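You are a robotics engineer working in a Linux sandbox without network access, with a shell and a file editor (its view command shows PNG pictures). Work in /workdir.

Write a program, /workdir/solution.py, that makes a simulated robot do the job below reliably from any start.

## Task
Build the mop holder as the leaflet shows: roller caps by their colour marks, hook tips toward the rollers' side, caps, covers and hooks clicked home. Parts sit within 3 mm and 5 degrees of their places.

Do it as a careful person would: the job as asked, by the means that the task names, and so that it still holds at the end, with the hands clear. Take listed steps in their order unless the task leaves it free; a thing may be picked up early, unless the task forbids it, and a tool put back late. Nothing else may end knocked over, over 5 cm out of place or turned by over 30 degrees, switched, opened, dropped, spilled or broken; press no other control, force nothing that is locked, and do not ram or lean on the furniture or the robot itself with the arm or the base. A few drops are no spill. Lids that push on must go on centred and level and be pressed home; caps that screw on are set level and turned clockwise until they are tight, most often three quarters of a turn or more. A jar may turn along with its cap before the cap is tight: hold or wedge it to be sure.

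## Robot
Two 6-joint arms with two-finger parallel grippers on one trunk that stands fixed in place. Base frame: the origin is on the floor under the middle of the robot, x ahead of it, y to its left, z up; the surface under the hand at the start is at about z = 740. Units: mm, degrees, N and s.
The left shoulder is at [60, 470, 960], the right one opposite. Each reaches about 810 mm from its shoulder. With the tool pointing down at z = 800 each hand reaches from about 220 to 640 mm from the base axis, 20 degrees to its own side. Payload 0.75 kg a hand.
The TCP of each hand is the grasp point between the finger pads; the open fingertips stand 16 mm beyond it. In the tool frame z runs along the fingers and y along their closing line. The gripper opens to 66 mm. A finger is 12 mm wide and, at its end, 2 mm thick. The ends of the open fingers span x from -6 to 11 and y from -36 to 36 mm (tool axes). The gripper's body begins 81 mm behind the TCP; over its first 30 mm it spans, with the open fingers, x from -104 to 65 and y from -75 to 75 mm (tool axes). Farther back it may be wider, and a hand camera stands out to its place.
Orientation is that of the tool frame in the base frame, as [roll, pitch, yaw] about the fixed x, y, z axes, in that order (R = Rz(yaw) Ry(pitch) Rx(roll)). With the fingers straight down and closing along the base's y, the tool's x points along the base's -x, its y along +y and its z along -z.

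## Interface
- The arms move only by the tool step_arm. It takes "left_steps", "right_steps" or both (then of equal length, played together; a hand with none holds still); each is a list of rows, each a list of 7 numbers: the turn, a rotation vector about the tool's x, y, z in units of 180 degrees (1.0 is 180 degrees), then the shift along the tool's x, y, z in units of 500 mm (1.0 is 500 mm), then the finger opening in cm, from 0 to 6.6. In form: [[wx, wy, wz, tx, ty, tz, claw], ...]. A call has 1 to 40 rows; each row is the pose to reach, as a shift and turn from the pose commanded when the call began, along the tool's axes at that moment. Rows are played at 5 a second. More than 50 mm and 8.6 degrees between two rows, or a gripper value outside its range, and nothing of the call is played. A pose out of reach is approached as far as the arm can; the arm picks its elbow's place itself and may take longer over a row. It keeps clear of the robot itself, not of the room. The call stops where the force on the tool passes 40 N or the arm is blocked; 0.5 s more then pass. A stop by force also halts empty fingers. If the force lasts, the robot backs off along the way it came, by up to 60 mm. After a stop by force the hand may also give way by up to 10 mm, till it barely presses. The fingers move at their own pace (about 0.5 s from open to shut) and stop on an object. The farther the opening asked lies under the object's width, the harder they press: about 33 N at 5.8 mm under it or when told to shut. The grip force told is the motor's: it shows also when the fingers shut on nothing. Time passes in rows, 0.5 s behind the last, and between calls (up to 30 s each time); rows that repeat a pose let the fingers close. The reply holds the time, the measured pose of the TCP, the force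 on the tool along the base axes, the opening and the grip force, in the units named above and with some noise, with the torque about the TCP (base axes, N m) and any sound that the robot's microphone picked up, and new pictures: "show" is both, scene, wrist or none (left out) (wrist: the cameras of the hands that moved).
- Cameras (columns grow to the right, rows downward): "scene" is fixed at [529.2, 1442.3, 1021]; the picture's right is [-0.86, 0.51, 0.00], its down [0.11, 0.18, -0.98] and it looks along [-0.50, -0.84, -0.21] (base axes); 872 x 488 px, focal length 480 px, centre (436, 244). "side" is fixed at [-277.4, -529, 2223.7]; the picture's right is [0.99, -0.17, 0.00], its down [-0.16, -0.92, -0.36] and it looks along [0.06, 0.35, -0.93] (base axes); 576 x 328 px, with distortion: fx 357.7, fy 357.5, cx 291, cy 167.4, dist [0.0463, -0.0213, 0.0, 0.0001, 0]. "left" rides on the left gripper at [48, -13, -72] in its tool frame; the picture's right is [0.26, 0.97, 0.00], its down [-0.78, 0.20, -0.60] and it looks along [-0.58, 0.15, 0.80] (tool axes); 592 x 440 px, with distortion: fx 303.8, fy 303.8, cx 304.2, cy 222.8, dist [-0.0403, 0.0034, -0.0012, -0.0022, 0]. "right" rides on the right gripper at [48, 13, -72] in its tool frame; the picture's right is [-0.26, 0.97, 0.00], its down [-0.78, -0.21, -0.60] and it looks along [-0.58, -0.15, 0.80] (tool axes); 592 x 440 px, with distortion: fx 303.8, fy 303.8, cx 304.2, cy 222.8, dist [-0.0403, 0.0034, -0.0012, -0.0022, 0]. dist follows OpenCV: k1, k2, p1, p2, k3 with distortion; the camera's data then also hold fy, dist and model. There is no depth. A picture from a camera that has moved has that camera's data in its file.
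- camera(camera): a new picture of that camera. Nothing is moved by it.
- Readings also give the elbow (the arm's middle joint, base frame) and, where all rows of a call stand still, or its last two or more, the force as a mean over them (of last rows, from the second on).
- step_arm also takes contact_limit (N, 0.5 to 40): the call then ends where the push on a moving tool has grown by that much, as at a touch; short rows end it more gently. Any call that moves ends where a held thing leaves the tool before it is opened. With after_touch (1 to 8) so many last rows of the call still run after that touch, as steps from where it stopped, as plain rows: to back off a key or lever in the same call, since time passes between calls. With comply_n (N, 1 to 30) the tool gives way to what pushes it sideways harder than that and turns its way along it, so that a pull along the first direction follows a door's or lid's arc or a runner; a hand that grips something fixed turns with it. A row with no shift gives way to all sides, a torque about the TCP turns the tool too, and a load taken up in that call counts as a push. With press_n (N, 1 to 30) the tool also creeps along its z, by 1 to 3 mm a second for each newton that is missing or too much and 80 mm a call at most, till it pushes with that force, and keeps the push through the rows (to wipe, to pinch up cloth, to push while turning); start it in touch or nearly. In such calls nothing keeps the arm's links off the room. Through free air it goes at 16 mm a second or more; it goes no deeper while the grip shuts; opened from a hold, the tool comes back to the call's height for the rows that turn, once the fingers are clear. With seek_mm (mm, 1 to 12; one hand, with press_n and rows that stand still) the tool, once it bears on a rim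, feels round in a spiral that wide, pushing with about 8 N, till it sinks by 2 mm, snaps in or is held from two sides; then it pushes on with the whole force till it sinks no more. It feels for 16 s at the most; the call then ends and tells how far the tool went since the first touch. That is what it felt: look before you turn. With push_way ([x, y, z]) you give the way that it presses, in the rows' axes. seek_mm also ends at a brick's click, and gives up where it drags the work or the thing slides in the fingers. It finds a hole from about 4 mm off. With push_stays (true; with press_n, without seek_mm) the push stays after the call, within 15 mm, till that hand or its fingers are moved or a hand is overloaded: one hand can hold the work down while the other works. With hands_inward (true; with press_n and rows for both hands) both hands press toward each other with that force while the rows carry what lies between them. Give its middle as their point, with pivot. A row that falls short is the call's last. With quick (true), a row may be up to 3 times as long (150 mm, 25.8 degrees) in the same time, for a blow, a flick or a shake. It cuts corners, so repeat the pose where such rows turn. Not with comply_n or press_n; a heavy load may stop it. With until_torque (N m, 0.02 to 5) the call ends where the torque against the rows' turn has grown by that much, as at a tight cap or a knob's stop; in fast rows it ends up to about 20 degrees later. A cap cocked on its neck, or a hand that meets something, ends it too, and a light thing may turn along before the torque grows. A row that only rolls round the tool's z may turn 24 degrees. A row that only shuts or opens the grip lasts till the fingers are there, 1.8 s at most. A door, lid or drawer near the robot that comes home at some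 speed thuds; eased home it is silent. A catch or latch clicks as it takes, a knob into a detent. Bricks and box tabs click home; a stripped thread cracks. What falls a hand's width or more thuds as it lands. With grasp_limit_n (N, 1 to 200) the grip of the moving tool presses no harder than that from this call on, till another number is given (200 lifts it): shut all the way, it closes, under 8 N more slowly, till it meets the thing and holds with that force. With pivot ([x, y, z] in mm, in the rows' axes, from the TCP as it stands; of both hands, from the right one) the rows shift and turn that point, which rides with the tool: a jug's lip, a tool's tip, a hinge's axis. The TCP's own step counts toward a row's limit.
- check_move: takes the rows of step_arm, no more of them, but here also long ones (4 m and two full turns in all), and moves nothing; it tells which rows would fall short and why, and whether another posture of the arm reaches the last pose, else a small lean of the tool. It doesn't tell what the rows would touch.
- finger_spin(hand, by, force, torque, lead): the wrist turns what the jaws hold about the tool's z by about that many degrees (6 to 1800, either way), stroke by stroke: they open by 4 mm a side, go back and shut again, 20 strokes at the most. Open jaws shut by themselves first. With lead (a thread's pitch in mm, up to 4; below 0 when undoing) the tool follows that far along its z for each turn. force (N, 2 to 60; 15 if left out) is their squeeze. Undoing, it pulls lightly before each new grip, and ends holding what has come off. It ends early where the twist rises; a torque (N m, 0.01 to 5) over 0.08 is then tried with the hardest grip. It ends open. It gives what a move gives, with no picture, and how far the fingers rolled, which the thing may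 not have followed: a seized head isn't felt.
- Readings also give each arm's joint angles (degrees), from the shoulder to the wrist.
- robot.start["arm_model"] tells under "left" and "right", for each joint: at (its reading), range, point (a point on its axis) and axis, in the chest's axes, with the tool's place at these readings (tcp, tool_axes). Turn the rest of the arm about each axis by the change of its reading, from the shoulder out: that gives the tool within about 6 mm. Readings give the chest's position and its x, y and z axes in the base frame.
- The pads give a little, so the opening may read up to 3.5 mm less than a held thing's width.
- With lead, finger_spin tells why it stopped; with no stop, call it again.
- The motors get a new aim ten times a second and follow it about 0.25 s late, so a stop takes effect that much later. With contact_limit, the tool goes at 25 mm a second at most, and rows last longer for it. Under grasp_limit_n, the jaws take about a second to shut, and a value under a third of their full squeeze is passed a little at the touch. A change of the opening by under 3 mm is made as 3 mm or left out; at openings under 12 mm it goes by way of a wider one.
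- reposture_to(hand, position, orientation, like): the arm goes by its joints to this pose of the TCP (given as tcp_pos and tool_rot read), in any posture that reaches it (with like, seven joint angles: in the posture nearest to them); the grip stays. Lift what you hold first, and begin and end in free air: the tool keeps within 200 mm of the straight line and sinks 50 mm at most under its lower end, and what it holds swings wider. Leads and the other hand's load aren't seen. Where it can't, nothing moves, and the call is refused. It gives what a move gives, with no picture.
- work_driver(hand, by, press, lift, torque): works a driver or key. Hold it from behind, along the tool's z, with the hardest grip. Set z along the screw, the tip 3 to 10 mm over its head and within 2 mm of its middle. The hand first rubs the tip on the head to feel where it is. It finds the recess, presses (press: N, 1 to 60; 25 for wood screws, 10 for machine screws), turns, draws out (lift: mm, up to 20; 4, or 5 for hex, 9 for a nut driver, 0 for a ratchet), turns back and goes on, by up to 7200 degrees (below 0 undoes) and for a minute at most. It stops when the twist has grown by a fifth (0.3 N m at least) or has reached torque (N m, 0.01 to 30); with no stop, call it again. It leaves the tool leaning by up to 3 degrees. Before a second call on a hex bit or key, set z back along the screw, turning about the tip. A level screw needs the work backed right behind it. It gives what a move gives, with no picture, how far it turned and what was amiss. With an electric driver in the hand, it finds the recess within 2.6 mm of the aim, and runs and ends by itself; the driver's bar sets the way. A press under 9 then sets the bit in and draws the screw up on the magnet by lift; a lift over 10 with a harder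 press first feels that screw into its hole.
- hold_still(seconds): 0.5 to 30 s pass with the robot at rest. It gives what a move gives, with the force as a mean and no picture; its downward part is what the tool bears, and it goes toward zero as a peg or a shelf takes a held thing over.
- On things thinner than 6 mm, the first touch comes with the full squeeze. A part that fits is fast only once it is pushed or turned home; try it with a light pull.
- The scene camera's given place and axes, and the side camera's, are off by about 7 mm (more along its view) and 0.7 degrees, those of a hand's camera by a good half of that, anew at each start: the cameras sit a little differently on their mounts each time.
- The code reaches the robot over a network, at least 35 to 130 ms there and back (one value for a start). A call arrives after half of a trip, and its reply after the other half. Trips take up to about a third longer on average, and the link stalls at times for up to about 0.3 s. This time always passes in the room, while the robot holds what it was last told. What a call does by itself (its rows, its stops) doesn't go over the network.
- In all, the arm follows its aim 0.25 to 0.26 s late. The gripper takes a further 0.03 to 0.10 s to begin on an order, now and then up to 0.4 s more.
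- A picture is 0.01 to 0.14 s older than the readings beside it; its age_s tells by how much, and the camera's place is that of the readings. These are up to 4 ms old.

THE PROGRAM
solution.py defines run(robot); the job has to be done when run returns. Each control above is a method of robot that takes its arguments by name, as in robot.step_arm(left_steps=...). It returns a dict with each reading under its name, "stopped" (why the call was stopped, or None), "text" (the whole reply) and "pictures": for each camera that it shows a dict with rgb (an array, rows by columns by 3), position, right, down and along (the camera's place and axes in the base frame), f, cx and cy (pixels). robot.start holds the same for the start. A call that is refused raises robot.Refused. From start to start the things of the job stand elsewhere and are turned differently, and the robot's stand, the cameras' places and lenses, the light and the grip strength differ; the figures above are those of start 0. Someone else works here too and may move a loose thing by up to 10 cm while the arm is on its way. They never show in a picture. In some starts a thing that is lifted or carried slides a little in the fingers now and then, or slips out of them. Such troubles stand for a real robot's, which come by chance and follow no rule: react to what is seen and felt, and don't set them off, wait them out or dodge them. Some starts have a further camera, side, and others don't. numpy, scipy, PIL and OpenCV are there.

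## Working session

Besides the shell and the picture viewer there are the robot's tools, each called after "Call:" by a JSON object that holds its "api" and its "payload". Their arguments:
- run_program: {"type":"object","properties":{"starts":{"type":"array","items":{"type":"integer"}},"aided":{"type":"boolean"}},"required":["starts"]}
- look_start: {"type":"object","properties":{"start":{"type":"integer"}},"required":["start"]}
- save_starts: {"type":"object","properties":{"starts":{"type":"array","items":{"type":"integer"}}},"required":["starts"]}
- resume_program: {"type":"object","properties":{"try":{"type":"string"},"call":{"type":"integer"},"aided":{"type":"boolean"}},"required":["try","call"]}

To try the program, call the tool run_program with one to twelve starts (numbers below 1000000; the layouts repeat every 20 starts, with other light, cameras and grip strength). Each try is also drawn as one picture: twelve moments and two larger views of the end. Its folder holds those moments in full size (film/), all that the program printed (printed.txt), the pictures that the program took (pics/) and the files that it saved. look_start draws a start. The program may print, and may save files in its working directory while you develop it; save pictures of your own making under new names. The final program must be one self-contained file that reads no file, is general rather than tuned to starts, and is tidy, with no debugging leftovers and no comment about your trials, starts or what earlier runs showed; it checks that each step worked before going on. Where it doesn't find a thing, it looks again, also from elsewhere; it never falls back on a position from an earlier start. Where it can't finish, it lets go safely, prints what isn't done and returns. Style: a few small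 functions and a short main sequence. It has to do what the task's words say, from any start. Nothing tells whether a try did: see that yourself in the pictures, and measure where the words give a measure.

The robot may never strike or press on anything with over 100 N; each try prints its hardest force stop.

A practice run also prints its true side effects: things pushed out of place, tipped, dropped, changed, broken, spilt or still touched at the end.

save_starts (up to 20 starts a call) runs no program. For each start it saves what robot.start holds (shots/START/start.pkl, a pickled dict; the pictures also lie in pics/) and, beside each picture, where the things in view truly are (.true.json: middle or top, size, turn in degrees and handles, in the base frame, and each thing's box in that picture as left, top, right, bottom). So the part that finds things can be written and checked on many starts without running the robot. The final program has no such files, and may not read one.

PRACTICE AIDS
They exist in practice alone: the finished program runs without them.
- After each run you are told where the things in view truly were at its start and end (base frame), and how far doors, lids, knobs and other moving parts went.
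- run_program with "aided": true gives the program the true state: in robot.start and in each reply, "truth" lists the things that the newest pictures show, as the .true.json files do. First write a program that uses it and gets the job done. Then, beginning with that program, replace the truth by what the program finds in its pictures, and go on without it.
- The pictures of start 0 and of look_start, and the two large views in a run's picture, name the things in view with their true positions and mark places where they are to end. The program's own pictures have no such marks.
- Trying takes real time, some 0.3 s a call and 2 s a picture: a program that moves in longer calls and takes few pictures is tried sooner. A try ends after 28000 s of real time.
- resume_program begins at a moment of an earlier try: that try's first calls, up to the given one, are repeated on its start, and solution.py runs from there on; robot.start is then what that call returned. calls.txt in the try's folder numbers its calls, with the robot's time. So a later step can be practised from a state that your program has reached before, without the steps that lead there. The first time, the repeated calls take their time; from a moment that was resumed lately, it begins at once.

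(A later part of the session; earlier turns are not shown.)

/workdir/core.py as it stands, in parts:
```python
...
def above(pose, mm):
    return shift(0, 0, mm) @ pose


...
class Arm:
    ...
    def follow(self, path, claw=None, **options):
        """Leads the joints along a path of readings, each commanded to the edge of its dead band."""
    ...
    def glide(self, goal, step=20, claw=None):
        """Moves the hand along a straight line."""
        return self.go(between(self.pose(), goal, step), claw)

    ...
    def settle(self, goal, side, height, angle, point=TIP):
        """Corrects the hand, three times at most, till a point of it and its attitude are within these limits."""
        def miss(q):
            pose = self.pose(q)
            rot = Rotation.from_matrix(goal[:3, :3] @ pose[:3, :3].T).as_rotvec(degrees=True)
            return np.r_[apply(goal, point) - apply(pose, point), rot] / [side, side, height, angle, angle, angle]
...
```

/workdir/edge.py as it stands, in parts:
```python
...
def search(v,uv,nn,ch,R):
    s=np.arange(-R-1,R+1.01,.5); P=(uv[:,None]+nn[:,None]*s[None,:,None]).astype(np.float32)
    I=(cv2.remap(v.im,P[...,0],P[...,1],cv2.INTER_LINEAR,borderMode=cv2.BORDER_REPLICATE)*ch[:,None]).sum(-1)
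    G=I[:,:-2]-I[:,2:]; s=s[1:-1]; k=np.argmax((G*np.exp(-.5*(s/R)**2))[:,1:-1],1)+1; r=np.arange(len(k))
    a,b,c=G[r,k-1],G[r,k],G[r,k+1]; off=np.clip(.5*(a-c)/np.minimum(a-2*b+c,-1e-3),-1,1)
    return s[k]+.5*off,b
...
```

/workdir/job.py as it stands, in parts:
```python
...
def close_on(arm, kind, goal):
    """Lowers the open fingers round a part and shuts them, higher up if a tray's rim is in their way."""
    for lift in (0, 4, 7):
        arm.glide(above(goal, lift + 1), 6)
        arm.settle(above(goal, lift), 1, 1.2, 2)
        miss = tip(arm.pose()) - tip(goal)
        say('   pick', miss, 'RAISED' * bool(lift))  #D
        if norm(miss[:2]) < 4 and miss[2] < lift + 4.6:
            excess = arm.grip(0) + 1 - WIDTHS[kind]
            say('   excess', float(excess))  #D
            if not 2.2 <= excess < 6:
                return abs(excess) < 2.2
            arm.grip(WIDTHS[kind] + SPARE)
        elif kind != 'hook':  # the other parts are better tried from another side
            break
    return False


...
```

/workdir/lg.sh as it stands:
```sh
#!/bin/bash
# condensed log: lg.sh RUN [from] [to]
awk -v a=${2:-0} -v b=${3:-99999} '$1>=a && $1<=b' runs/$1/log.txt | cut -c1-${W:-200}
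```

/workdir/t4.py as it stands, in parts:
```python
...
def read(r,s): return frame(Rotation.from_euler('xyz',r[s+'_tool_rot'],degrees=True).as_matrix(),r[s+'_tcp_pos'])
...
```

```bash
cd /workdir && cat core.py
```

```text
"""Builds the mop holder: level, rollers, roller caps, hooks and covers, in the leaflet's order.

The hand cameras fit models of the plate and the parts to the edges in their pictures; the same fits teach the
program each arm's errors. Every part is looked at before it is gripped, again in the fingers over its seat, then
lowered by feel and, if it is a push fit, pressed till it is heard to click. Units are mm, degrees and N.
"""
from contextlib import suppress
from functools import lru_cache
from itertools import combinations, cycle, product

import cv2
import numpy as np
from numpy.linalg import inv, norm
from scipy.spatial.transform import Rotation
import sys; sys.path.insert(0, '/workdir'); from dbg import *  #D

# ---------------------------------------------------------------- geometry

TABLE, TRAY_FLOOR, PLATE_TOP = 740.0, 744.0, 752.0


def frame(rot=np.eye(3), pos=(0, 0, 0)):
    m = np.eye(4)
    m[:3, :3], m[:3, 3] = rot, pos
    return m


def shift(x, y, z):
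    return frame(pos=(x, y, z))


def turn(axis, degrees):
    c, s = np.cos(np.radians(degrees)), np.sin(np.radians(degrees))
    i, j = (axis + 1) % 3, (axis + 2) % 3
    m = np.eye(4)
    m[i, i], m[i, j], m[j, i], m[j, j] = c, -s, s, c
    return m


def flat(x, y, z, yaw=0.0):
    return shift(x, y, z) @ turn(2, yaw)


def yaw_of(m):
    return np.degrees(np.arctan2(m[1, 0], m[0, 0]))


def wrap(degrees):
    return (degrees + 180) % 360 - 180


def twist(x):
    """The frame for a shift (mm) and a rotation vector (degrees)."""
    return frame(cv2.Rodrigues(np.radians(x[3:]))[0], x[:3])


def untwist(m):
    return np.r_[m[:3, 3], Rotation.from_matrix(m[:3, :3]).as_rotvec(degrees=True)]


def apply(m, points):
    return np.asarray(points, float) @ m[:3, :3].T + m[:3, 3]


def spread(*sigmas):
    return np.diag(np.square(sigmas, dtype=float))


def axes_cov(pose, *sigmas):
    """Errors given along and about the outer axes, as a covariance in the pose's own."""
    axes = np.kron(np.eye(2), pose[:3, :3])
    return axes.T @ spread(*sigmas) @ axes


# ---------------------------------------------------------------- shapes
# A shape is a list of convex solids, each a look and its corner points.

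BRIGHT, DARK = (.33, .34, .33), (-.33, -.34, -.33)
LOOKS = dict(white=[BRIGHT] * 2, black=[DARK] * 2, chrome=[BRIGHT, DARK], slate=[(-1.1, -.1, .85), (-.2, -.2, -.2)],
             red=[(1, -.5, -.5)] * 2, green=[(-1, 1, -.15)] * 2, blue=[(-.8, -.2, 1)] * 2, lime=[(.4, .6, -1)] * 2)
TOPS = dict(dome=LOOKS['white'], lid=LOOKS['slate'])  # these also show against the solid that they top


def lathe(u, v, *rings):
    a = np.linspace(0, 2 * np.pi, 28, endpoint=False)
    return np.vstack([np.c_[u + r * np.cos(a), v + r * np.sin(a), np.full(len(a), z)] for r, z in rings])


def block(u, v, *layers):
    return np.array([(u + i * a / 2, v + j * b / 2, z) for a, b, z in layers for i in (-1, 1) for j in (-1, 1)])


def moved(m, shape):
    return [(look, apply(m, points)) for look, points in shape]


AXLES = [(u, 12) for u in (-140, -90, -25, 25, 90, 140)]
STUDS = [(u, -28) for u in (-172.5, -57.5, 57.5, 172.5)]
BOSSES = [(-205, 12), (205, 12)]
CRADLE = (57.5, 24)
MARKS = dict(red=(-115, -28), blue=(0, -28), green=(115, -28))
PLATE = ([(colour, block(*at, (36, 8, .1))) for colour, at in MARKS.items()]
         + [('white', block(0, 41.15, (390, 2, .1)))]
         + [('white', lathe(*at, (5.05, 0), (5.05, 23.9), (4.6, 24.4))) for at in AXLES]
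         + [('white', lathe(*at, (3.55, 24.4), (3.55, 32.3), (2.85, 33))) for at in AXLES]
         + [('white', block(*at, (9.7, 9.7, 0), (9.7, 9.7, 9.5), (8.7, 8.7, 10))) for at in STUDS]
         + [('white', lathe(*at, (6, 0), (6, 7), (5.5, 7.5))) for at in BOSSES]
         + [('black', block(CRADLE[0] + u, CRADLE[1] + v, (a, b, 0), (a, b, 4))) for s in (-1, 1)
            for u, v, a, b in ((17.6 * s, 0, 2, 17.2), (14 * s, 7.6, 9, 2), (14 * s, -7.6, 9, 2))])


def stem():
    """The hook's bent stem, as short tubes between rings."""
    bends = [shift(0, 4.2, 30.5) @ turn(0, -angle) @ shift(0, -7.1, 0) for angle in (0, 36, 71.5)]
    rings = [apply(m, lathe(0, 0, (3.05, 0))) for m in [shift(0, -2.9, 14), *bends, bends[-1] @ shift(0, 0, 10.8)]]
    return [('slate', np.vstack(pair)) for pair in zip(rings, rings[1:])]


SHAPES = dict(
    roller=[('slate', lathe(0, 0, (13.87, 0), (13.87, 23.7)))],
    level=[('lime', block(0, 0, (31.6, 11.7, 0), (31.6, 11.7, 14.3)))],
    hook=[('slate', block(0, 0, (20, 20, 0), (20.9, 20.9, .8), (20.9, 20.9, 14.3), (20, 20, 15.1)))] + stem(),
    cover=[('chrome', lathe(0, 0, (14.05, 10.9), (9.8, 13.8), (4.2, 16)))],
    **{colour: [(colour, lathe(0, 0, (10.4, 0), (10.85, 1), (10.85, 13.2), (9.6, 15.2)))] for colour in MARKS})
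HULLS = dict(SHAPES, stray=[(None, lathe(0, 0, (12, 0), (12, 28)))],
             hook=SHAPES['hook'][:1] + [('lid', block(0, 0, (20.9, 20.9, 14.3), (20, 20, 15.1)))] + stem(),
             cover=[('white', lathe(0, 0, (14, 0), (14, 10.9))), ('dome', SHAPES['cover'][0][1])])
WIDTHS = dict(roller=27.8, level=11.8, hook=21, cover=28, red=21.7, blue=21.7, green=21.7)
MIDDLES = dict(roller=12.5, level=9, hook=8, cover=7, red=8, blue=8, green=8)

PAD_X, TIP_Z = 3.7, 17.0
TIP = np.array([PAD_X, 0, TIP_Z])
FINGER = np.array([(8.7, .1, 17.1), (-1.3, .1, 17.1), (8.7, 1.9, 17.1), (-1.3, 1.9, 17.1),
                   (20, 4.4, -30), (-17.5, 4.4, -30), (18.3, 21.7, -30), (-17.5, 21.7, -30)])
KNUCKLE = np.array([(x, y, z) for x, z in ((19, -30), (29, -42), (32, -55), (-20, -30), (-20, -60)) for y in (3, 30)])


def fingers(opening, solid=FINGER):
    return [('black', (solid + [0, opening / 2, 0]) * [1, side, 1]) for side in (-1, 1)]


class Part:
    def __init__(self, kind, pose):
        self.kind, self.pose, self.sure = kind, pose, True
        self.fit, self.fill = Fit(pose), 0  #D

    def middle(self):
        return apply(self.pose, (0, 0, 8))

    def points(self):
        return apply(self.pose, np.vstack([points for _, points in HULLS[self.kind]]))


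class Dropped(Exception):
    """A part has left the fingers."""


class Stuck(Exception):
    """The job can't go on."""


# ---------------------------------------------------------------- pictures

def colours(tint):
    """Masks for the colours, from the logarithms of red and of blue over green."""
    red, blue = tint[..., 0], tint[..., 1]
    return dict(red=(red > .45) & (blue > -red / 2), green=(red < -.3) & (blue < -.1), blue=blue - red > .55,
                lime=(blue < -.55) & (abs(red + .08) < .12), khaki=(abs(blue + .26) < .15) & (abs(red - .09) < .1))


class View:
    """One picture of a hand's camera."""

    def __init__(self, picture):
        self.rgb = picture['rgb']
        self.smooth = cv2.GaussianBlur(self.rgb.astype(np.float32), (0, 0), .7)
        self.tint = np.log((self.smooth[..., ::2] + 8) / (self.smooth[..., 1:2] + 8))
        self.f, self.centre = picture['f'], np.array([picture['cx'], picture['cy']])
        self.dist = np.array(picture.get('dist', np.zeros(5)))
        self.size = np.array(self.rgb.shape[1::-1])
        self.hidden = np.zeros(self.rgb.shape[:2], bool)

    def camera(self):
        return self.arm.pose(self.q) @ self.arm.mount

    def ground(self, uv, z):
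        """The points at height z that these pixels show."""
        camera = self.camera()
        rays = self.ray(uv) @ camera[:3, :3].T
        return camera[:3, 3] + rays * (z - camera[2, 3]) / np.minimum(rays[..., 2:], -.05)

    def patches(self, mask, z):
        """The patches of a mask as rectangles on a level plane: middle, length, width and heading."""
        for contour in cv2.findContours(mask.astype(np.uint8), cv2.RETR_EXTERNAL, cv2.CHAIN_APPROX_SIMPLE)[0]:
            if cv2.contourArea(contour) > 20:
                middle, (a, b), angle = cv2.minAreaRect(self.ground(contour[:, 0], z)[:, :2].astype(np.float32))
                yield np.array(middle), max(a, b), min(a, b), angle + 90 * (a < b)

    def pixels(self, n):
        x, y = n[..., 0], n[..., 1]
        k1, k2, p1, p2 = self.dist[:4]
        r = x * x + y * y
        k = 1 + k1 * r + k2 * r * r
        return np.stack([x * k + 2 * p1 * x * y + p2 * (r + 2 * x * x),
                         y * k + p1 * (r + 2 * y * y) + 2 * p2 * x * y], -1) * self.f + self.centre

    def project(self, points):
        return self.pixels(np.clip(points[..., :2] / np.maximum(points[..., 2:], 1), -2.5, 2.5))

    def ray(self, uv):
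        n = aim = (np.asarray(uv, float) - self.centre) / self.f
        for _ in range(5):
            n = n + aim - (self.pixels(n) - self.centre) / self.f
        return np.concatenate([n, np.ones_like(n[..., :1])], -1)

    def cover(self, pose, shape, margin=0):
        """The pixels that a shape takes up, given its pose in the camera's frame."""
        mask = np.zeros(self.hidden.shape, np.uint8)
        for _, points in shape:
            rim = self.rim(pose, points, 8)
            if rim is not None and len(rim[0]) > 2:
                polygon = [np.round(rim[1]).astype(np.int32)]
                cv2.fillPoly(mask, polygon, 1)
                if margin:
                    cv2.polylines(mask, polygon, True, 1, 2 * margin)
        return mask > 0

    def rim(self, pose, points, step):
        """Samples of a convex solid's outline: its points, their pixels and outward normals."""
        seen = apply(pose, points)
        if seen[:, 2].min() < 3:
            return None
        n = seen[:, :2] / seen[:, 2:]
        if (n.min(0) > (1.15, .85)).any() or (n.max(0) < (-1.15, -.85)).any():
            return None
        a = cv2.convexHull(n.astype(np.float32), returnPoints=False)[:, 0]
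        b = np.roll(a, -1)
        edge = n[b] - n[a]
        length = norm(edge, axis=1) + 1e-9
        ends = np.r_[0, np.cumsum(length)]
        s = np.arange(step / 2, ends[-1] * self.f, step) / self.f
        k = np.searchsorted(ends, s) - 1
        t = ((s - ends[k]) / length[k])[:, None]
        a, b = a[k], b[k]
        w = t / seen[b, 2:] / (t / seen[b, 2:] + (1 - t) / seen[a, 2:])
        return (points[a] * (1 - w) + points[b] * w, self.pixels(np.clip(n[a] + edge[k] * t, -1.3, 1.3)),
                edge[k, ::-1] * [1, -1] / length[k, None])

    def outline(self, pose, shape, hidden, step=4):
        """The outline samples of a shape that can be seen, with the colour weights of their edges."""
        rims = [(look, rim) for look, points in shape
                if (rim := self.rim(pose, points, step)) is not None and len(rim[0]) > 2]
        out = [(np.zeros((0, 3)), np.zeros((0, 2)), np.zeros((0, 2)), np.zeros((0, 2, 3)))]
        owners = np.zeros(hidden.shape, np.uint8)
        polygons = [[np.round(rim[1]).astype(np.int32)] for _, rim in rims]
        first, last = owners, owners.copy()
        for k in range(len(rims)):
            cv2.fillPoly(last, polygons[k], k + 1)
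            cv2.fillPoly(first, polygons[-1 - k], len(rims) - k)
        for k, (look, (points, uv, normal)) in enumerate(rims):
            if look is None:
                continue
            ok = (uv > 3).all(1) & (uv < self.size - 4).all(1)
            for reach in (0, 2):
                x, y = np.clip(np.round(uv + reach * normal).astype(int), 0, self.size - 1).T
                ok &= ~hidden[y, x] & (last[y, x] <= k + 1) & (np.isin(first[y, x], (0, k + 1)) | (look in TOPS))
            out.append((points[ok], uv[ok], normal[ok], np.tile({**LOOKS, **TOPS}[look], (ok.sum(), 1, 1))))
        return [np.concatenate(column) for column in zip(*out)]

    def edges(self, uv, normal, weights, reach):
        """For each sample, how far outward the best edge lies and how strong it is."""
        s = np.arange(-reach - 1, reach + 1.01, .5)
        at = (uv[:, None] + normal[:, None] * s[None, :, None]).astype(np.float32)
        line = cv2.remap(self.smooth, at[..., 0], at[..., 1], cv2.INTER_LINEAR, borderMode=cv2.BORDER_REPLICATE)
        fall, s = np.einsum('ijk,ilk->ijl', line[:, :-2] - line[:, 2:], weights).max(2), s[1:-1]
        k = np.argmax((fall * np.exp(-.5 * (s / reach) ** 2))[:, 1:-1], 1) + 1
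        a, b, c = (fall[np.arange(len(k)), k + i] for i in (-1, 0, 1))
        return s[k] + .5 * np.clip(.5 * (a - c) / np.minimum(a - 2 * b + c, -1e-3), -1, 1), b

    def fit(self, pose, shape, cov, reaches=(12, 8, 5, 3, 2), hidden=None, step=4):
        """Draws a shape's outline onto the picture's edges, from a pose known as well as cov says."""
        hidden = self.hidden if hidden is None else hidden
        fit, prior = Fit(pose), inv(cov)
        for reach in reaches:
            points, uv, normal, weights = self.outline(fit.pose, shape, hidden, step)
            if len(uv) < 8:
                return Fit(pose)
            gap, strength = self.edges(uv, normal, weights, reach)
            seen = apply(fit.pose, points)
            slope = np.c_[normal, -(normal * seen[:, :2]).sum(1) / seen[:, 2]] * self.f / seen[:, 2:]
            slope = slope @ fit.pose[:3, :3]
            jac = np.c_[slope, np.radians(np.cross(points, slope))]
            so_far, x = untwist(inv(pose) @ fit.pose), np.zeros(6)
            for width in reach * np.array([1, .7, .5, .35, .3, .3]):
                trust = np.clip(strength / 5, 0, 1) ** 2 / (1 + ((gap - jac @ x) / width) ** 2) ** 2
                fit.info = jac.T @ (jac * trust[:, None])
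                x = np.linalg.solve(fit.info + prior, jac.T @ (trust * gap) - prior @ so_far)
            fit.pose = fit.pose @ twist(x)
            good = (strength > 2.5) & (abs(gap - jac @ x) < np.hypot(1.1, .55 * self.f / seen[:, 2]))
            fit.hits, fit.share = good.sum(), good.mean()
            fit.dbg = (uv, normal, gap - jac @ x, strength, good)  #D
        return fit


class Fit:
    """A fitted pose, the information on it, and the number and share of outline samples that met an edge."""

    def __init__(self, pose):
        self.pose, self.info, self.hits, self.share = pose, np.zeros((6, 6)), 0, 0.0

    def merit(self):
        return self.hits * self.share


# ---------------------------------------------------------------- kinematics

SHOULDERS = dict(left=np.array([60, 470, 960.]), right=np.array([60, -470, 960.]))
JOINT_AXES = (2, 1, 1, 2, 1, 2)
LINKS = [shift(0, 0, 0), shift(59.5, 0, 300), shift(0, 0, 200), shift(0, 0, 100), shift(0, 0, 199.8), shift(0, 0, 0)]
STIFFNESS = np.array([3.6, 3.6, 3.6, 2.3, 2.3, 1])
SLACK = np.array([.12, .15, .3, .2, .2, .15])
LOWEST, HIGHEST = np.array([-120, -60, 30, -120, 15, -170]), np.array([120, 67, 165, 120, 120, 170])


def forward(side, q):
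    m = shift(*SHOULDERS[side])
    for axis, angle, link in zip(JOINT_AXES, q, LINKS):
        m = m @ turn(axis, angle) @ link
    return m


def inverse(side, m):
    wrist = m[:3, 3] - 199.8 * m[:3, 2] - SHOULDERS[side]
    upper, crank = np.hypot(59.5, 300), np.arctan2(59.5, 300)
    bend = np.arccos(np.clip((wrist @ wrist - upper ** 2 - 300 ** 2) / (600 * upper), -1, 1))
    lift = np.arctan2(norm(wrist[:2]), wrist[2]) - np.arctan2(300 * np.sin(bend), upper + 300 * np.cos(bend))
< truncated lines 337-372 >
...lling move."""
    reach = 306 * np.sin(np.radians(q[1] + 11.2)) + 300 * np.sin(np.radians(q[1] + q[2]))
    return (np.array([-.15, reach / 1150, -.15, -.15, -.15, -.2]),
            np.array([.15, .63 + reach / 240, .55, .15, .25, .2]))


def between(a, b, step=20):
    """Poses along the straight way from a to b, without a."""
    way = untwist(inv(a) @ b)
    n = int(max(norm(way[:3]) / step, norm(way[3:]) / 7)) + 1
    return [a @ twist(way * k / n) for k in range(1, n + 1)]


class Arm:
    """One arm, moved in true coordinates: its joint errors, camera mount and friction are allowed for."""

    ERRORS = [1, 1, 1, 2, 2, 2] + [.2, .2, .2, .5, .5, .3] + [.7, .7, .7, .3, .3, .3] + [2]

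    def __init__(self, robot, side):
        self.robot, self.side, self.claw, self.clicks = robot, side, 66.0, 0
        self.sign = np.sign(SHOULDERS[side][1])
        self.errors = np.zeros(len(self.ERRORS))
        self.note(robot.start)
        self.command, self.bias, self.sense, self.load = self.read.copy(), np.zeros(6), np.zeros(6), None
        picture = robot.start['pictures'][side]
        given = frame(np.c_[picture['right'], picture['down'], picture['along']], picture['position'])
        self.mount = twist(untwist(inv(self.read) @ given))
        self.cast = np.median(View(picture).tint, (0, 1))
        self.resync()

    def note(self, reply):
        self.reply, self.width = reply, reply[self.side + '_gripper_width']
        self.clicks += 'snap' in str(reply.get('heard'))
        if reply.get('heard'): say('   heard', reply['heard'])  #D
        rot = Rotation.from_euler('xyz', reply[self.side + '_tool_rot'], degrees=True)
        self.read = frame(rot.as_matrix(), reply[self.side + '_tcp_pos'])
        self.q = inverse(self.side, self.read)

    def joint_errors(self, q, errors):
        return errors[:6] + errors[6:12] * np.sin(np.radians(q - [0, 35, 80, 0, 60, 0]))

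    def pose(self, q=None, errors=None):
        """Where the hand truly is at these joint readings."""
        q, errors = self.q if q is None else q, self.errors if errors is None else errors
        return shift(0, 0, errors[18]) @ forward(self.side, q + self.joint_errors(q, errors)) @ twist(errors[12:18])

    def joints(self, pose):
        """The joint readings at which the hand truly has this pose."""
        true = inverse(self.side, shift(0, 0, -self.errors[18]) @ pose @ inv(twist(self.errors[12:18])))
        return true - self.joint_errors(true - self.errors[:6], self.errors)

    def play(self, commands, claw=None, **options):
        """Sends commanded poses as rows, forty to a call."""
        self.claw = self.claw if claw is None else float(np.clip(claw, 0, 66))
        poses = []
        for command in commands:
            poses += between((poses or [self.command])[-1], command, 46)
        for k in range(0, len(poses), 40):
            steps = [untwist(inv(self.command) @ pose) for pose in poses[k:k + 40]]
            rows = [[*(s[3:] / 180), *(s[:3] / 500), self.claw / 10] for s in steps]
            self.note(self.robot.step_arm(**{self.side + '_steps': rows}, **options))
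            self.command = poses[k:k + 40][-1]
            if stopped := self.reply['stopped'] or 'out of reach' in self.reply['text']:
                say('STOPPED', self.side, self.reply['stopped'], tip(self.pose()))  #D
                self.resync()
            if self.load and self.width < WIDTHS[self.load.kind] - 5:
                self.load = None
                raise Dropped
            if stopped:
                return False
        return True

    def resync(self):
        """Gives the arm an absolute command, so that the steps that follow start from a known one."""
        self.command, self.sense = forward(self.side, self.q - np.mean(dead_band(self.q), 0) - self.bias), np.zeros(6)
        angles = Rotation.from_matrix(self.command[:3, :3]).as_euler('xyz', degrees=True)
        self.note(self.robot.reposture_to(hand=self.side, position=self.command[:3, 3].tolist(),
                                          orientation=angles.tolist(), like=self.reply[self.side + '_joint angles']))

    def room(self, pose):
        """By how many degrees the joints stay within their useful range at this pose."""
        q = self.joints(pose)
        return min((q - LOWEST).min(), (HIGHEST - q).min())

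    def follow(self, path, claw=None, **options):
        """Leads the joints along a path of readings, each commanded to the edge of its dead band."""
        commands, last, sense = [], self.q, np.zeros(6)
        lag = self.q - inverse(self.side, self.command) - self.bias
        for q in path:
            rising, falling = dead_band(q)
            moves = abs(q - last) > .015
            sense = np.where(moves, np.sign(q - last), sense)
            lag = np.where(sense > 0, rising, np.where(sense < 0, falling, lag))
            commands.append(forward(self.side, q - lag - self.bias))
            last = np.where(moves, q, last)
        before, self.sense = self.q, np.where(sense, sense, self.sense)
        if not self.play(commands, claw, **options):
            return False
        went = (sense != 0) & (abs(self.q - before) > .15)
        self.bias = np.clip(self.bias + went * .5 * np.clip(self.q - path[-1], -1, 1), -2, 2)
        return True

    def glide(self, goal, step=20, claw=None):
        """Moves the hand along a straight line."""
        return self.go(between(self.pose(), goal, step), claw)

    def arc(self, a, b):
        """Poses from a to b for long ways: the fingertips go straight, and the hand turns as the joints do."""
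        qa, qb = self.joints(a), self.joints(b)
        n = int(max(norm(tip(b) - tip(a)) / 35, norm((qb - qa)[3:] - [0, 0, (qb - qa)[0]]) / 6.5, 1)) + 1
        poses = [self.pose(qa + (qb - qa) * k / n) for k in range(n + 1)]
        return [shift(*tip(a) + (tip(b) - tip(a)) * k / n - tip(pose)) @ pose for k, pose in enumerate(poses)]

    def go(self, poses, claw=None):
        return self.follow([self.joints(pose) for pose in poses], claw)

    def settle(self, goal, side, height, angle, point=TIP):
        """Corrects the hand, three times at most, till a point of it and its attitude are within these limits."""
        def miss(q):
            pose = self.pose(q)
            rot = Rotation.from_matrix(goal[:3, :3] @ pose[:3, :3].T).as_rotvec(degrees=True)
            return np.r_[apply(goal, point) - apply(pose, point), rot] / [side, side, height, angle, angle, angle]
        for _ in range(3):
            e = miss(self.q)
            if max(norm(e[:2]), abs(e[2]), norm(e[3:])) < 1:
                break
            jac = np.array([(e - miss(self.q + .01 * unit)) / .01 for unit in np.eye(6)]).T
            step = np.linalg.solve(jac.T @ jac + np.diag([3, 3, 1, .1, .1, .1]) * min(1, 4 / norm(e) ** 2), jac.T @ e)
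            self.follow([self.q + step / max(1, abs(step).max() / 3)])

    def inch(self, point, step):
        """Moves a point of the hand a short step by shoulder and wrist; the other joints rest in their slack."""
        at = apply(self.pose(), point)
        jac = np.array([apply(self.pose(self.q + .01 * unit), point) - at for unit in np.eye(6)]).T / .01
        turns = np.zeros(6)
        turns[[1, 3, 4]] = np.linalg.solve(jac[:, [1, 3, 4]], step)
        if turns[1] < .05:
            turns[[1, 3, 4]] = 0, *np.linalg.solve(jac[:2, 3:5], step[:2])
        sense, command = np.sign(turns) * (abs(turns) > .05), inverse(self.side, self.command)
        if sense[1]:
            command[1] = max(command[1], (self.q - dead_band(self.q)[0] - self.bias)[1] - .3)
        turns, self.sense = turns * abs(sense) + (sense - self.sense) * SLACK, sense
        self.play([forward(self.side, command + turns)])

    def wiggle(self, degrees):
        """Leads the fingertips once round a small circle with the wrist."""
        middle = inverse(self.side, self.command)
        angles = np.linspace(0, 2.5 * np.pi, 16)
        turns = [(0, 0, 0, np.cos(a) / np.sin(np.radians(middle[4])), np.sin(a), 0) for a in angles] + [np.zeros(6)] * 2
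        self.play([forward(self.side, middle + degrees * np.array(t)) for t in turns])

    def push(self, goal, force, rows=4):
        """Commands a pose and, beyond it, the give of each joint under a downward force at the fingertips."""
        q = self.joints(goal)
        arm = goal[:3, :3] @ TIP
        jac = jacobian(self.side, q)
        torque = -force * (np.degrees(jac[2]) + np.cross(jac[3:].T, arm)[:, 2]) / 1000
        rising, falling = dead_band(q)
        lag = (rising + falling) / 2 + (rising - falling) / 2 * np.clip(torque * 3, -1, 1)
        start, end = inverse(self.side, self.command), q - lag - self.bias + torque / STIFFNESS
        return self.play([forward(self.side, start + (end - start) * min(k / rows, 1)) for k in range(1, rows + 2)])

    def grip(self, opening):
        self.play([self.command] * 2, opening)
        return self.width

    def look(self):
        return self.view(self.robot.camera(camera=self.side)['pictures'][self.side])

    def view(self, picture):
        view = View(picture)
        view.q, view.arm, view.opening = self.q, self, self.width
        view.hidden = view.cover(inv(self.mount), fingers(self.width) + fingers(self.width, KNUCKLE), 4)
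        for side in np.s_[:, :100], np.s_[:, -100:]:  # the gripper's body fills the lower corners
            view.hidden[side] = np.maximum.accumulate(view.hidden[side])
        if self.load:
            self.see_load(view)
            view.hidden |= view.cover(inv(self.mount) @ self.load.pose, HULLS[self.load.kind], 4)
        return view

    def see_load(self, view):
        """Finds how the held part sits in the fingers: near where it was, slid down, or a hook another way round."""
        held, shape = self.load.pose, HULLS[self.load.kind]
        axes = np.kron(np.eye(2), held[:3, :3])  #D
        down = -self.pose()[2, :3] * (1, 0, 1)
        guesses = [shift(*down * mm) @ held for mm in (0, 2.5, 5, 7.5)]
        guesses += [held @ turn(2, angle) for angle in (90, 180, 270) if self.load.kind == 'hook']
        fits = [view.fit(inv(self.mount) @ guess, shape, axes_cov(guess, 1.2, .4, .6, .3, .4, .3), (6, 4, 3, 2), step=3)
                for guess in guesses]
        fit = max(fits, key=lambda fit: fit.share + .15 * (fit is fits[0]))
        say('   in hand', fit.hits, *['%.2f' % f.share for f in fits], axes @ untwist(inv(held) @ self.mount @ fit.pose), 'SLID' if fit is not fits[0] else ''); note(view, fit, held=held, kind=self.load.kind)  #D
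        if fit.share > .6:
            self.load.pose = self.mount @ fit.pose

    def sight(self, point, distance, yaw, lean):
        """A pose from which the camera sees a point, leaning as little beyond lean as the reach allows."""
        for lean in range(lean, 60, 5):
            hand = hand_at((0, 0, 0), yaw, lean)
            hand = shift(*(point - apply(hand @ self.mount, (0, -.22 * distance, distance)))) @ hand
            if self.room(hand) > 4:
                return hand

    def heading(self, point):
        x, y = point[:2] - SHOULDERS[self.side][:2]
        return np.degrees(np.arctan2(y, x))

    def find_mount(self, view):
        """Finds the camera's place on the hand from the outline of the open fingertips."""
        hand = inv(self.mount)
        far = np.ones(view.hidden.shape, np.uint8)
        for pixel in view.project(apply(hand, [(PAD_X, y * view.opening / 2, TIP_Z) for y in (-1, 1)])):
            cv2.circle(far, tuple(pixel.astype(int)), 120, 0, -1)
        fit = view.fit(hand, fingers(view.opening), spread(5, 5, 5, .15, .15, .15),
                       (36, 36, 28, 20, 14, 9, 6, 4, 3, 2), far > 0, 3)
        say(self.side, 'mount', '%.2f' % fit.share, inv(fit.pose)[:3, 3])  #D
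        if fit.share > .75:
            self.mount = inv(fit.pose)
        return fit.share > .75


class Tracker:
    """What is known of the plate's place and, from every sight of it, of both arms' errors."""

    def __init__(self, robot):
        self.arms = [Arm(robot, side) for side in SHOULDERS]
        self.state = np.r_[np.zeros(2 * len(Arm.ERRORS)), 480, 0, -90]  # the first look goes straight ahead
        self.cov = spread(*Arm.ERRORS, *Arm.ERRORS, 50, 50, 10)
        self.placed = []

    def plate(self, state=None):
        x, y, yaw = (self.state if state is None else state)[-3:]
        return flat(x, y, PLATE_TOP, yaw)

    def errors_of(self, arm, state):
        return np.split(state[:-3], 2)[self.arms.index(arm)]

    def doubt_plate(self, mm):
        self.cov[-3:, -3:] += spread(mm, mm, mm / 4)

    def fit_plate(self, view, state, cov, reaches):
        def expected(s):
            return inv(view.arm.pose(view.q, self.errors_of(view.arm, s)) @ view.arm.mount) @ self.plate(s)
        pose = expected(state)
        jac = np.array([untwist(inv(pose) @ expected(state + .01 * unit)) / .01 for unit in np.eye(len(state))]).T
        doubt = jac @ cov @ jac.T + spread(.3, .3, .3, .08, .08, .08)
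        fit = view.fit(pose, PLATE + self.placed, doubt, reaches)
        gain = cov @ jac.T @ inv(doubt)
        fit.state = state + gain @ untwist(inv(pose) @ fit.pose)
        fit.cov = cov - gain @ (doubt - inv(inv(doubt) + fit.info / 2)) @ gain.T
        return fit

    def see_plate(self, view):
        """Fits the plate where it is thought to be, or else nearby or where its colour marks suggest."""
        fit = self.fit_plate(view, self.state, self.cov, (8, 5, 3, 2, 2))
        if fit.share < .85:
            cov = self.cov + spread(*np.zeros(len(self.state) - 3), 12, 12, 3)
            other = max((self.fit_plate(view, np.r_[self.state[:-3], place], cov, (24, 16, 10, 6, 4, 3, 2))
                         for place in [self.state[-3:], *plate_guesses(view)]), key=Fit.merit)
            fit = other if other.merit() > 1.2 * fit.merit() else fit
        say('   plate', fit.hits, '%.2f' % fit.share, fit.state[-3:], fit.state[-3:] - self.state[-3:]); note(view, plate=(self.plate(), list(self.placed)))  #D
        note(view, fit)  #D
        if fit.share < .6 or fit.hits < 60:
            return None
        self.state, self.cov = fit.state, (fit.cov + fit.cov.T) / 2
        for arm in self.arms:
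            arm.errors = self.errors_of(arm, self.state)
        return view.camera() @ fit.pose


def plate_guesses(view):
    """Places of the plate (x, y, yaw) that agree with two of its colour marks."""
    masks = colours(view.tint - view.arm.cast)
    marks = [(np.array(MARKS[colour]), middle) for colour in MARKS
             for middle, length, width, _ in view.patches(masks[colour] & ~view.hidden, PLATE_TOP)
             if 24 < length < 48 and 3 < width < 14]
    for (a, p), (b, q) in combinations(marks, 2):
        if .8 * norm(b - a) < norm(q - p) < 1.2 * norm(b - a):
            yaw = np.degrees(np.arctan2(*(q - p)[::-1]))
            yield [*((p + q) / 2 - turn(2, yaw)[:2, :2] @ (a + b) / 2), yaw]
```

```bash
cd /workdir && ./lg.sh 033_start507 296 345 | grep -v "lower\|push\|in hand" | cut -c1-200; grep -c snap runs/033_start*/log.txt; sed -n 296,312p runs/033_start507/calls.txt | cut -c1-300; cat off.py | head -40
```

```text
 296    plate 381 0.90 [425.3  22.1 -89.6] [-2.1  0.2 -0.3]
 296    RESULT roller ok
 296 roller [140.  12.] left cost 23.3 from [368.7 271.5 739.9] to [337.   0. 740.]  lean 10.0 10.0 yaw -75.0 -60.0
 299    sees ro(369,271)68/98 st(491,334)0/0?
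 302 STOPPED left stopped in row 5 (left hand): the force on the tool passed its limit at 44 N (the readings are from after the stop); the commanded pose is now the measured one [369.9 272.1 763. ]
 304 STOPPED left stopped in row 1 (left hand): the force on the tool passed its limit at 44 N (the readings are from after the stop); the commanded pose is now the measured one [370.9 271.8 762.8]
 306 STOPPED left stopped in row 1 (left hand): the force on the tool passed its limit at 46 N (the readings are from after the stop); the commanded pose is now the measured one [371.8 271.4 763.3]
 308 STOPPED left stopped in row 1 (left hand): the force on the tool passed its limit at 40 N (the readings are from after the stop); the commanded pose is now the measured one [372.3 271.3 763. ]
 309    pick [ 2.5  0.5 14. ] 
 309    MISSED
 313    sees ro(349,249)90/98
 313 roller [140.  12.] left cost 21.9 from [349.5 249.  739.4] to [337.   0. 740.]  lean 5.0 5.0 yaw -30.0 -60.0
 315    sees ro(349,249)91/98
 318    pick [-0.4  0.1 -0.1] 
 319    excess -0.2
 328    down -0.6
 332    sees ro(337,0)92/98
 332 roller [140.  12.] right cost 0.5 from [337.3   0.  739.6] to [ 438.3 -117.8  752. ] FINAL lean 10.0 10.0 yaw 60.0 45.4
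 336    sees ro(337,0)90/98
 343    pick [ 0.4 -0.1 -0. ] 
 344    excess -0.2
runs/033_start420/log.txt:12
runs/033_start441/log.txt:12
runs/033_start464/log.txt:12
runs/033_start486/log.txt:12
runs/033_start507/log.txt:12
runs/033_start528/log.txt:12
runs/033_start549/log.txt:12
runs/033_start570/log.txt:12
runs/033_start594/log.txt:12
runs/033_start615/log.txt:12
runs/033_start636/log.txt:12
runs/033_start657/log.txt:12
296 372.6 s camera
297 376.3 s step_arm
298 380.3 s step_arm
299 380.4 s camera
300 382.0 s step_arm
301 383.8 s step_arm
302 385.6 s step_arm
303 386.4 s reposture_to
304 387.6 s step_arm
305 388.4 s reposture_to
306 389.5 s step_arm
307 390.3 s reposture_to
308 391.8 s step_arm
309 392.6 s reposture_to
310 393.6 s step_arm
311 395.6 s step_arm
312 396.8 s step_arm
"""offline helpers: rebuild views from packs; python3 off.py RUN key key ... -> v/a.png"""
import pickle, glob, sys
from core import *
from dbg import *
class FakeArm:
    def __init__(s,p): s.p=p; s.mount=p['mount']; s.cast=p.get('cast',np.array([0,-.02])); s.side=p['side']; s.sign=1 if s.side=='left' else -1
    def pose(s,q=None,errors=None): return s.p['cam']@inv(s.mount)
def mk(p):
    if p['rgb'].ndim<3: p['rgb']=cv2.imdecode(p['rgb'],1)
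    v=View(p); v.arm=FakeArm(p); v.q=p['q']; v.opening=p['opening']; v.pk=p
    a=object.__new__(Arm); a.mount=p['mount']; a.width=p['opening']; a.load=None; a.q=p['q']
    v.hidden=a.view(p).hidden; return v
def load(run): return pickle.load(open(glob.glob(f'/workdir/runs/{run}/log.pkl')[0],'rb'))
def get(run,*tags): return [mk(s) for t,s in load(run)[1] if not tags or t in tags]
def shown(p,s=1,box=None):
    if p['rgb'].ndim<3: p['rgb']=cv2.imdecode(p['rgb'],1)
    o=cv2.resize((255*(p['rgb']/255.)**.8).astype(np.uint8),None,fx=s,fy=s,interpolation=cv2.INTER_CUBIC)
    for uv,good in p.get('fits',[]):
        for u,g in zip(uv,good): cv2.circle(o,tuple(np.round((u+.5)*s-.5).astype(int)),0 if s<2 else 1,(255,255,0) if g else (255,0,255),-1)
    return o if box is None else o[int(box[1]*s):int(box[3]*s),int(box[0]*s):int(box[2]*s)].copy()
if __name__=='__main__':
    ims=[]; S=None; s=1; box=None
    for a in sys.argv[1:]:
        if 'start' in a: S=load(a)[1]
        elif a=='z': s=2; box=(150,40,450,300)
        else:
            lo,hi=(a.split('-')+[a])[:2]
            for k,p in S:
                if int(lo)<=k<=int(hi): o=shown(p,s,box); cv2.putText(o,str(k),(4,16),0,.6,(0,255,255),2); ims.append(o)
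    o=tile(ims,3 if len(ims)<10 else 4 if len(ims)<17 else 6); k=min(1,1800/o.shape[1])
    save('/workdir/v/a.png',cv2.resize(o,None,fx=k,fy=k,interpolation=cv2.INTER_AREA))
```

```bash
cd /workdir && python3 off.py 033_start507 1.5 299 313; ls runs/033_start507/pics | head -100 | tail -40 | tr '\n' ' '
```

```text
1013_left.json 1013_left.png 1020_left.json 1020_left.png 1040_left.json 1040_left.png 1043_right.json 1043_right.png 1050_right.json 1050_right.png 106_right.json 106_right.png 1071_right.json 1071_right.png 1073_right.json 1073_right.png 123_right.json 123_right.png 128_left.json 128_left.png 136_left.json 136_left.png 165_left.json 165_left.png 167_left.json 167_left.png 175_left.json 175_left.png 201_left.json 201_left.png 204_left.json 204_left.png 211_left.json 211_left.png 235_left.json 235_left.png 237_left.json 237_left.png 247_left.json 247_left.png Traceback (most recent call last):
  File "/workdir/off.py", line 29, in <module>
    if int(lo)<=k<=int(hi): o=shown(p,s,box); cv2.putText(o,str(k),(4,16),0,.6,(0,255,255),2); ims.append(o)
       ~~~^^^^
ValueError: invalid literal for int() with base 10: '1.5'
```

```bash
cd /workdir && python3 off.py 033_start507 299 313 315; ./lg.sh 033_start507 0 60 | grep -v "lower\|push\|in hand\| plate " | cut -c1-260 | head -40
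```

```text
   3 right mount 0.99 [ 47.7  12.  -71.5]
  13 left mount 0.93 [ 43.  -15.7 -69.9]
  26 left tray [488.1 371.8] -0.3
  28 right tray [ 496.  -327.7] -0.3
  32 left holds 9.5
  36 right holds 9.5
```

View /workdir/v/a.png

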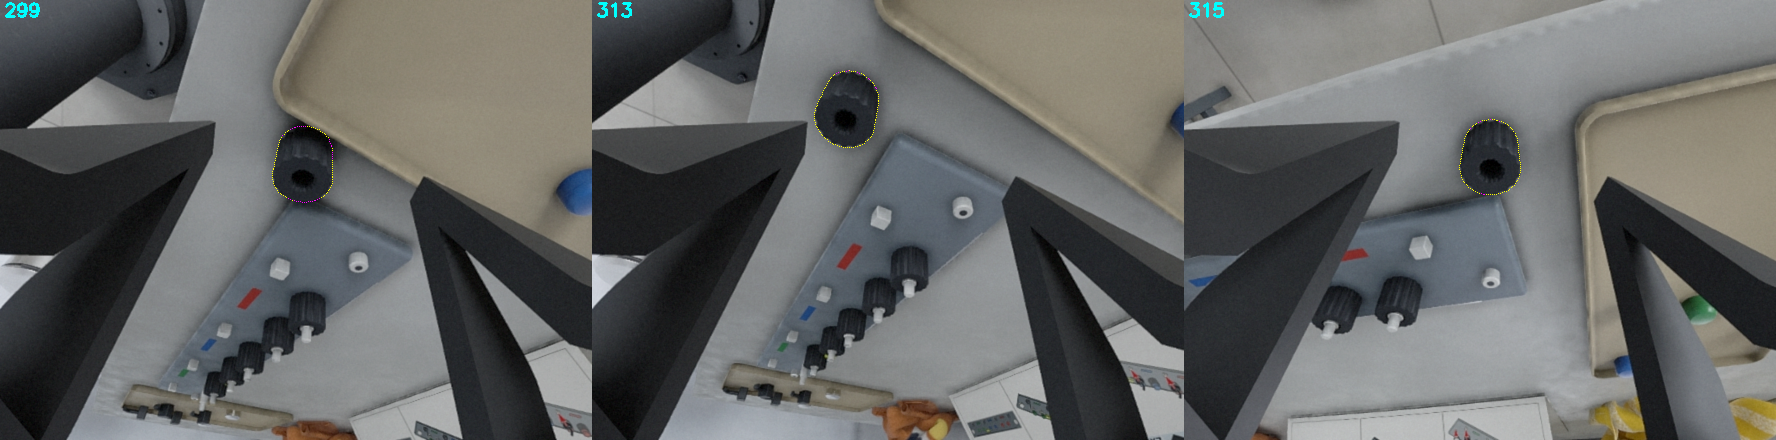

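```bash
cd /workdir && python3 - <<'E'
import re
s=open('core.py').read()
a="""            self.follow([self.q + step / max(1, abs(step).max() / 3)])
"""
b="""            if not self.follow([self.q + step / max(1, abs(step).max() / 3)]):
                break
"""
assert a in s
open('core.py','w').write(s.replace(a,b))
s=open('job.py').read()
a="""        arm.glide(above(goal, lift + 1), 6)
        arm.settle(above(goal, lift), 1, 1.2, 2)
"""
b="""        if arm.glide(above(goal, lift + 1), 6):
            arm.settle(above(goal, lift), 1, 1.2, 2)
"""
assert a in s
s=s.replace(a,b)
a="""        elif kind != 'hook':  # the other parts are better tried from another side
"""
b="""        elif kind != 'hook' or miss[2] > 11:  # better tried from another side
"""
assert a in s
s=s.replace(a,b)
open('job.py','w').write(s)
E
grep -h -A1 "pick \[" runs/03[123]_*/log.txt | grep "pick" | awk '{print}' | python3 -c "
import sys,re
v=[]
for l in sys.stdin:
    m=re.search(r'\[(.*?)\]',l); a=[float(x) for x in m.group(1).split()]
    v.append((a[2],l.strip()))
v.sort(reverse=True)
print(len(v)); [print(x[1]) for x in v[:24]]"; cat find.py
```

```text
1030
309    pick [ 2.5  0.5 14. ]
927    pick [5.6 1.1 8.5] excess -27.0
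417    pick [-0.4 -0.4  7.1] RAISED
795    pick [2.  0.2 6.3] excess -20.0
783    pick [2.  0.2 6.1] excess -20.0
759    pick [1.4 0.1 6. ] excess -20.0
839    pick [ 1.8 -0.2  5.9] RAISED
835    pick [ 1.9 -0.2  5.8]
737    pick [1.7 0.4 5.8] RAISED
431    pick [3.6 0.2 5.8]
771    pick [ 2.2 -0.6  5.6] excess -20.0
733    pick [1.9 0.4 5.6]
822    pick [2.7 0.1 5.1] excess -20.0
414    pick [ 0.5 -0.9  4.9] RAISED
808    pick [ 2.5 -0.2  4.8] excess -20.0
501    pick [ 1.2 -1.7  4.7]
423    pick [0.3 0.6 4.5] RAISED
394    pick [2.9 1.  4.4]
440    pick [ 0.4 -0.2  4.3] excess 0.2 RAISED
444    pick [0.5 0.4 3.9] RAISED
416    pick [0.7 0.1 3.5]
588    pick [ 2.5 -0.1  3.4]
182    pick [ 2.7 -1.9  3.4]
892    pick [ 1.  -1.6  3.2]
from core import *  #X

# ---------------------------------------------------------------- finding loose parts

CORNER, CELLS = np.array([160, -740]), (620, 1440)
GRID = np.stack(np.meshgrid(*map(np.arange, CELLS), indexing='ij'), -1) + CORNER
SIGHT = 754.0
YAWS = dict(hook=range(0, 360, 15), level=range(0, 180, 15))
LYING = {kind: [shift(0, 0, WIDTHS[kind] / 2) @ turn(1, 90)] for kind in ('roller', 'hook', *MARKS)}
LYING['hook'] += [LYING['hook'][0] @ turn(2, angle) for angle in (90, 180, 270)]


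def paint(image, points, value, corner=CORNER):
    """Fills the convex hull of table points in a map of one pixel a millimetre."""
    hull = cv2.convexHull(np.round((points[:, :2] - corner)[:, ::-1] * 8).astype(np.int32))
    return cv2.fillConvexPoly(image, hull, value, shift=3)


def upright(pose):
    return pose[2, 2] > .9


def square(size):
    return np.ones((size, size), np.uint8)


def disc(size):
    return cv2.getStructuringElement(cv2.MORPH_ELLIPSE, (size, size))


class Plan:
    """A picture laid flat on the table, one pixel a millimetre, with a mask for each look."""

    def __init__(self, view, fallen=()):
        self.view, self.camera, self.fallen = view, view.camera(), fallen
        self.tried = []  #D
        uv = view.project(apply(inv(self.camera), np.dstack([GRID, np.full(CELLS, SIGHT)])[::4, ::4] + [1.5, 1.5, 0]))
        uv = cv2.resize(uv.astype(np.float32), CELLS[::-1])
        self.seen = cv2.remap(np.uint8(~view.hidden), uv, None, cv2.INTER_NEAREST) > 0
        self.seen &= norm(GRID - self.camera[:2, 3], axis=2) < max(1.5 * (self.camera[2, 3] - SIGHT), 190)
        rgb = cv2.remap(view.smooth, uv, None, cv2.INTER_LINEAR) + 8
        tint = np.log(rgb[..., ::2] / rgb[..., 1:2]) - view.arm.cast
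        self.masks, cool, grey = colours(tint), cv2.blur(tint[..., 1] - tint[..., 0], (3, 3)), rgb.mean(2) * self.seen
        light = cv2.morphologyEx(rgb.mean(2), cv2.MORPH_OPEN, square(13)) * self.seen
        light = cv2.morphologyEx(light, cv2.MORPH_CLOSE, square(41))
        halfway = np.clip(cv2.morphologyEx(cool, cv2.MORPH_OPEN, square(41)) / 2 + .09, -.08, .2)
        shade = grey / (light + 1)
        self.masks['slate'] = (cool - halfway > (shade - .6) / 2.5) & (shade < .8) & (cool < .45) & (tint[..., 0] > -.2)
        grey = cv2.morphologyEx(grey, cv2.MORPH_CLOSE, disc(9)) + 300 * ~self.seen
        self.masks['chrome'] = (grey > 1.15 * cv2.morphologyEx(grey, cv2.MORPH_OPEN, disc(33))) & (abs(cool) < .14)

    def shadow(self, points):
        """Where points show in the plan."""
        eye = self.camera[:3, 3]
        return eye + (points - eye) * (SIGHT - eye[2]) / np.minimum(points[:, 2:] - eye[2], -1)

    def draw(self, image, pose, shape, value, corner=CORNER):
        for _, points in shape:
            paint(image, self.shadow(apply(pose, points)), value, corner)
        return image

    def shows(self, part):
        """Whether a part is in view with a margin all round."""
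        area = cv2.dilate(self.draw(np.zeros(CELLS, np.uint8), part.pose, HULLS[part.kind], 1), disc(7)) > 0
        return area.any() and self.seen[area].mean() > .97

    def match(self, mask, cell, kind, floor):
        """The resting poses of a kind that best cover the mask near a cell."""
        patch = cv2.getRectSubPix(mask, (141, 141), tuple(map(float, cell[::-1])))
        middle = GRID[cell]
        for rest in [np.eye(4)] + LYING.get(kind, []) * (kind in ('hook', *self.fallen)):
            scored = []
            for yaw in YAWS.get(kind, [0] if upright(rest) else YAWS['level']):
                pose = flat(*middle, floor, yaw) @ rest
                pose = shift(*middle - self.shadow(apply(pose, [(0, 0, 8)]))[0, :2], 0) @ pose
                template = self.draw(np.zeros((121, 121), np.float32), pose, SHAPES[kind], 1, middle - 60)
                _, score, _, at = cv2.minMaxLoc(cv2.matchTemplate(patch, template, cv2.TM_CCORR))
                scored.append((score, shift(at[1] - 10, at[0] - 10, 0) @ pose))
            yield from (pose for _, pose in sorted(scored, key=lambda pair: -pair[0])[:5 if upright(rest) else 2])

    def trace(self, mask, kind, pose):
        """Fits a part's outline from a rough pose, and scores how well it covers the mask."""
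        cov = axes_cov(pose, 2, 2, 1, .3, .3, 8 * (kind in YAWS or not upright(pose)) + .1)
        fit = self.view.fit(inv(self.camera) @ pose, SHAPES[kind], cov, (4, 3, 2, 2), step=2)
        part = Part(kind, self.camera @ fit.pose)
        inside = mask[self.draw(np.zeros(CELLS, np.uint8), part.pose, SHAPES[kind], 1) > 0]
        part.fit, part.fill, part.score = fit, inside.mean(), inside.sum() * (.5 + fit.share)
        part.score *= 1 + .1 * upright(pose)
        return part

    def convinces(self, part, look, floor):
        """Whether a part meets its edges, fills its outline and stands out; one fallen on the plate may lie askew."""
        if floor == PLATE_TOP:
            return part.kind in self.fallen and part.fill > .6
        area = self.draw(np.zeros(CELLS, np.uint8), part.pose, SHAPES[part.kind], 1)
        ring = cv2.dilate(area, disc(17)) > cv2.dilate(area, disc(7))
        spill = (self.masks[look] * self.seen + .5 * ~self.seen)[ring].mean()
        return part.fit.share > .5 and part.fit.share + part.fill - spill > 1.27

    def parts(self, floor, kinds):
        """The parts of these kinds that rest where the floor's height is known."""
        found, strays, looks = [], [], {kind: SHAPES[kind][0][0] for kind in kinds}
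        for look in dict.fromkeys(looks.values()):
            mask = self.seen * (np.clip(3 * cv2.blur(np.float32(self.masks[look]), (5, 5)), 0, 1) * 2 - 1)
            left = np.float32(self.masks[look] & self.seen)
            for _ in range(30):
                fill = cv2.blur(cv2.blur(left, (11, 11)), (7, 7)) * (floor > 0)
                cell = np.unravel_index(fill.argmax(), CELLS)
                if fill[cell] < .7:
                    break
                cv2.circle(left, tuple(map(int, cell[::-1])), 12, 0, -1)
                part = max((self.trace(mask, kind, pose) for kind in looks if looks[kind] == look
                            for pose in self.match(mask, cell, kind, floor[cell])), key=lambda part: part.score)
                self.tried.append(part)  #D
                if self.convinces(part, look, floor[cell]):
                    found.append(part)
                    self.draw(left, part.pose, SHAPES[part.kind], 0)
                    self.draw(mask, part.pose, SHAPES[part.kind], -1)
                elif look != 'chrome' and fill[cell] > .85:
                    strays.append(Part('stray', shift(*GRID[cell], floor[cell])))
        return found + [stray for stray in strays if all(norm(stray.middle() - part.middle()) > 18 for part in found)]


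def find_tray(plan):
    """The pose of the khaki tray in a plan."""
    mask = cv2.morphologyEx(np.uint8(plan.masks['khaki'] & plan.seen), cv2.MORPH_OPEN, disc(5))
    for contour in cv2.findContours(mask, cv2.RETR_EXTERNAL, cv2.CHAIN_APPROX_SIMPLE)[0]:
        middle, size, angle = cv2.minAreaRect(np.float32(contour[:, 0, ::-1] + CORNER))
        if abs(max(size) - 300) < 25 and abs(min(size) - 168) < 20:
            return flat(*middle, TABLE, (angle + 90 * (size[0] < size[1]) + 90) % 180 - 90)
```

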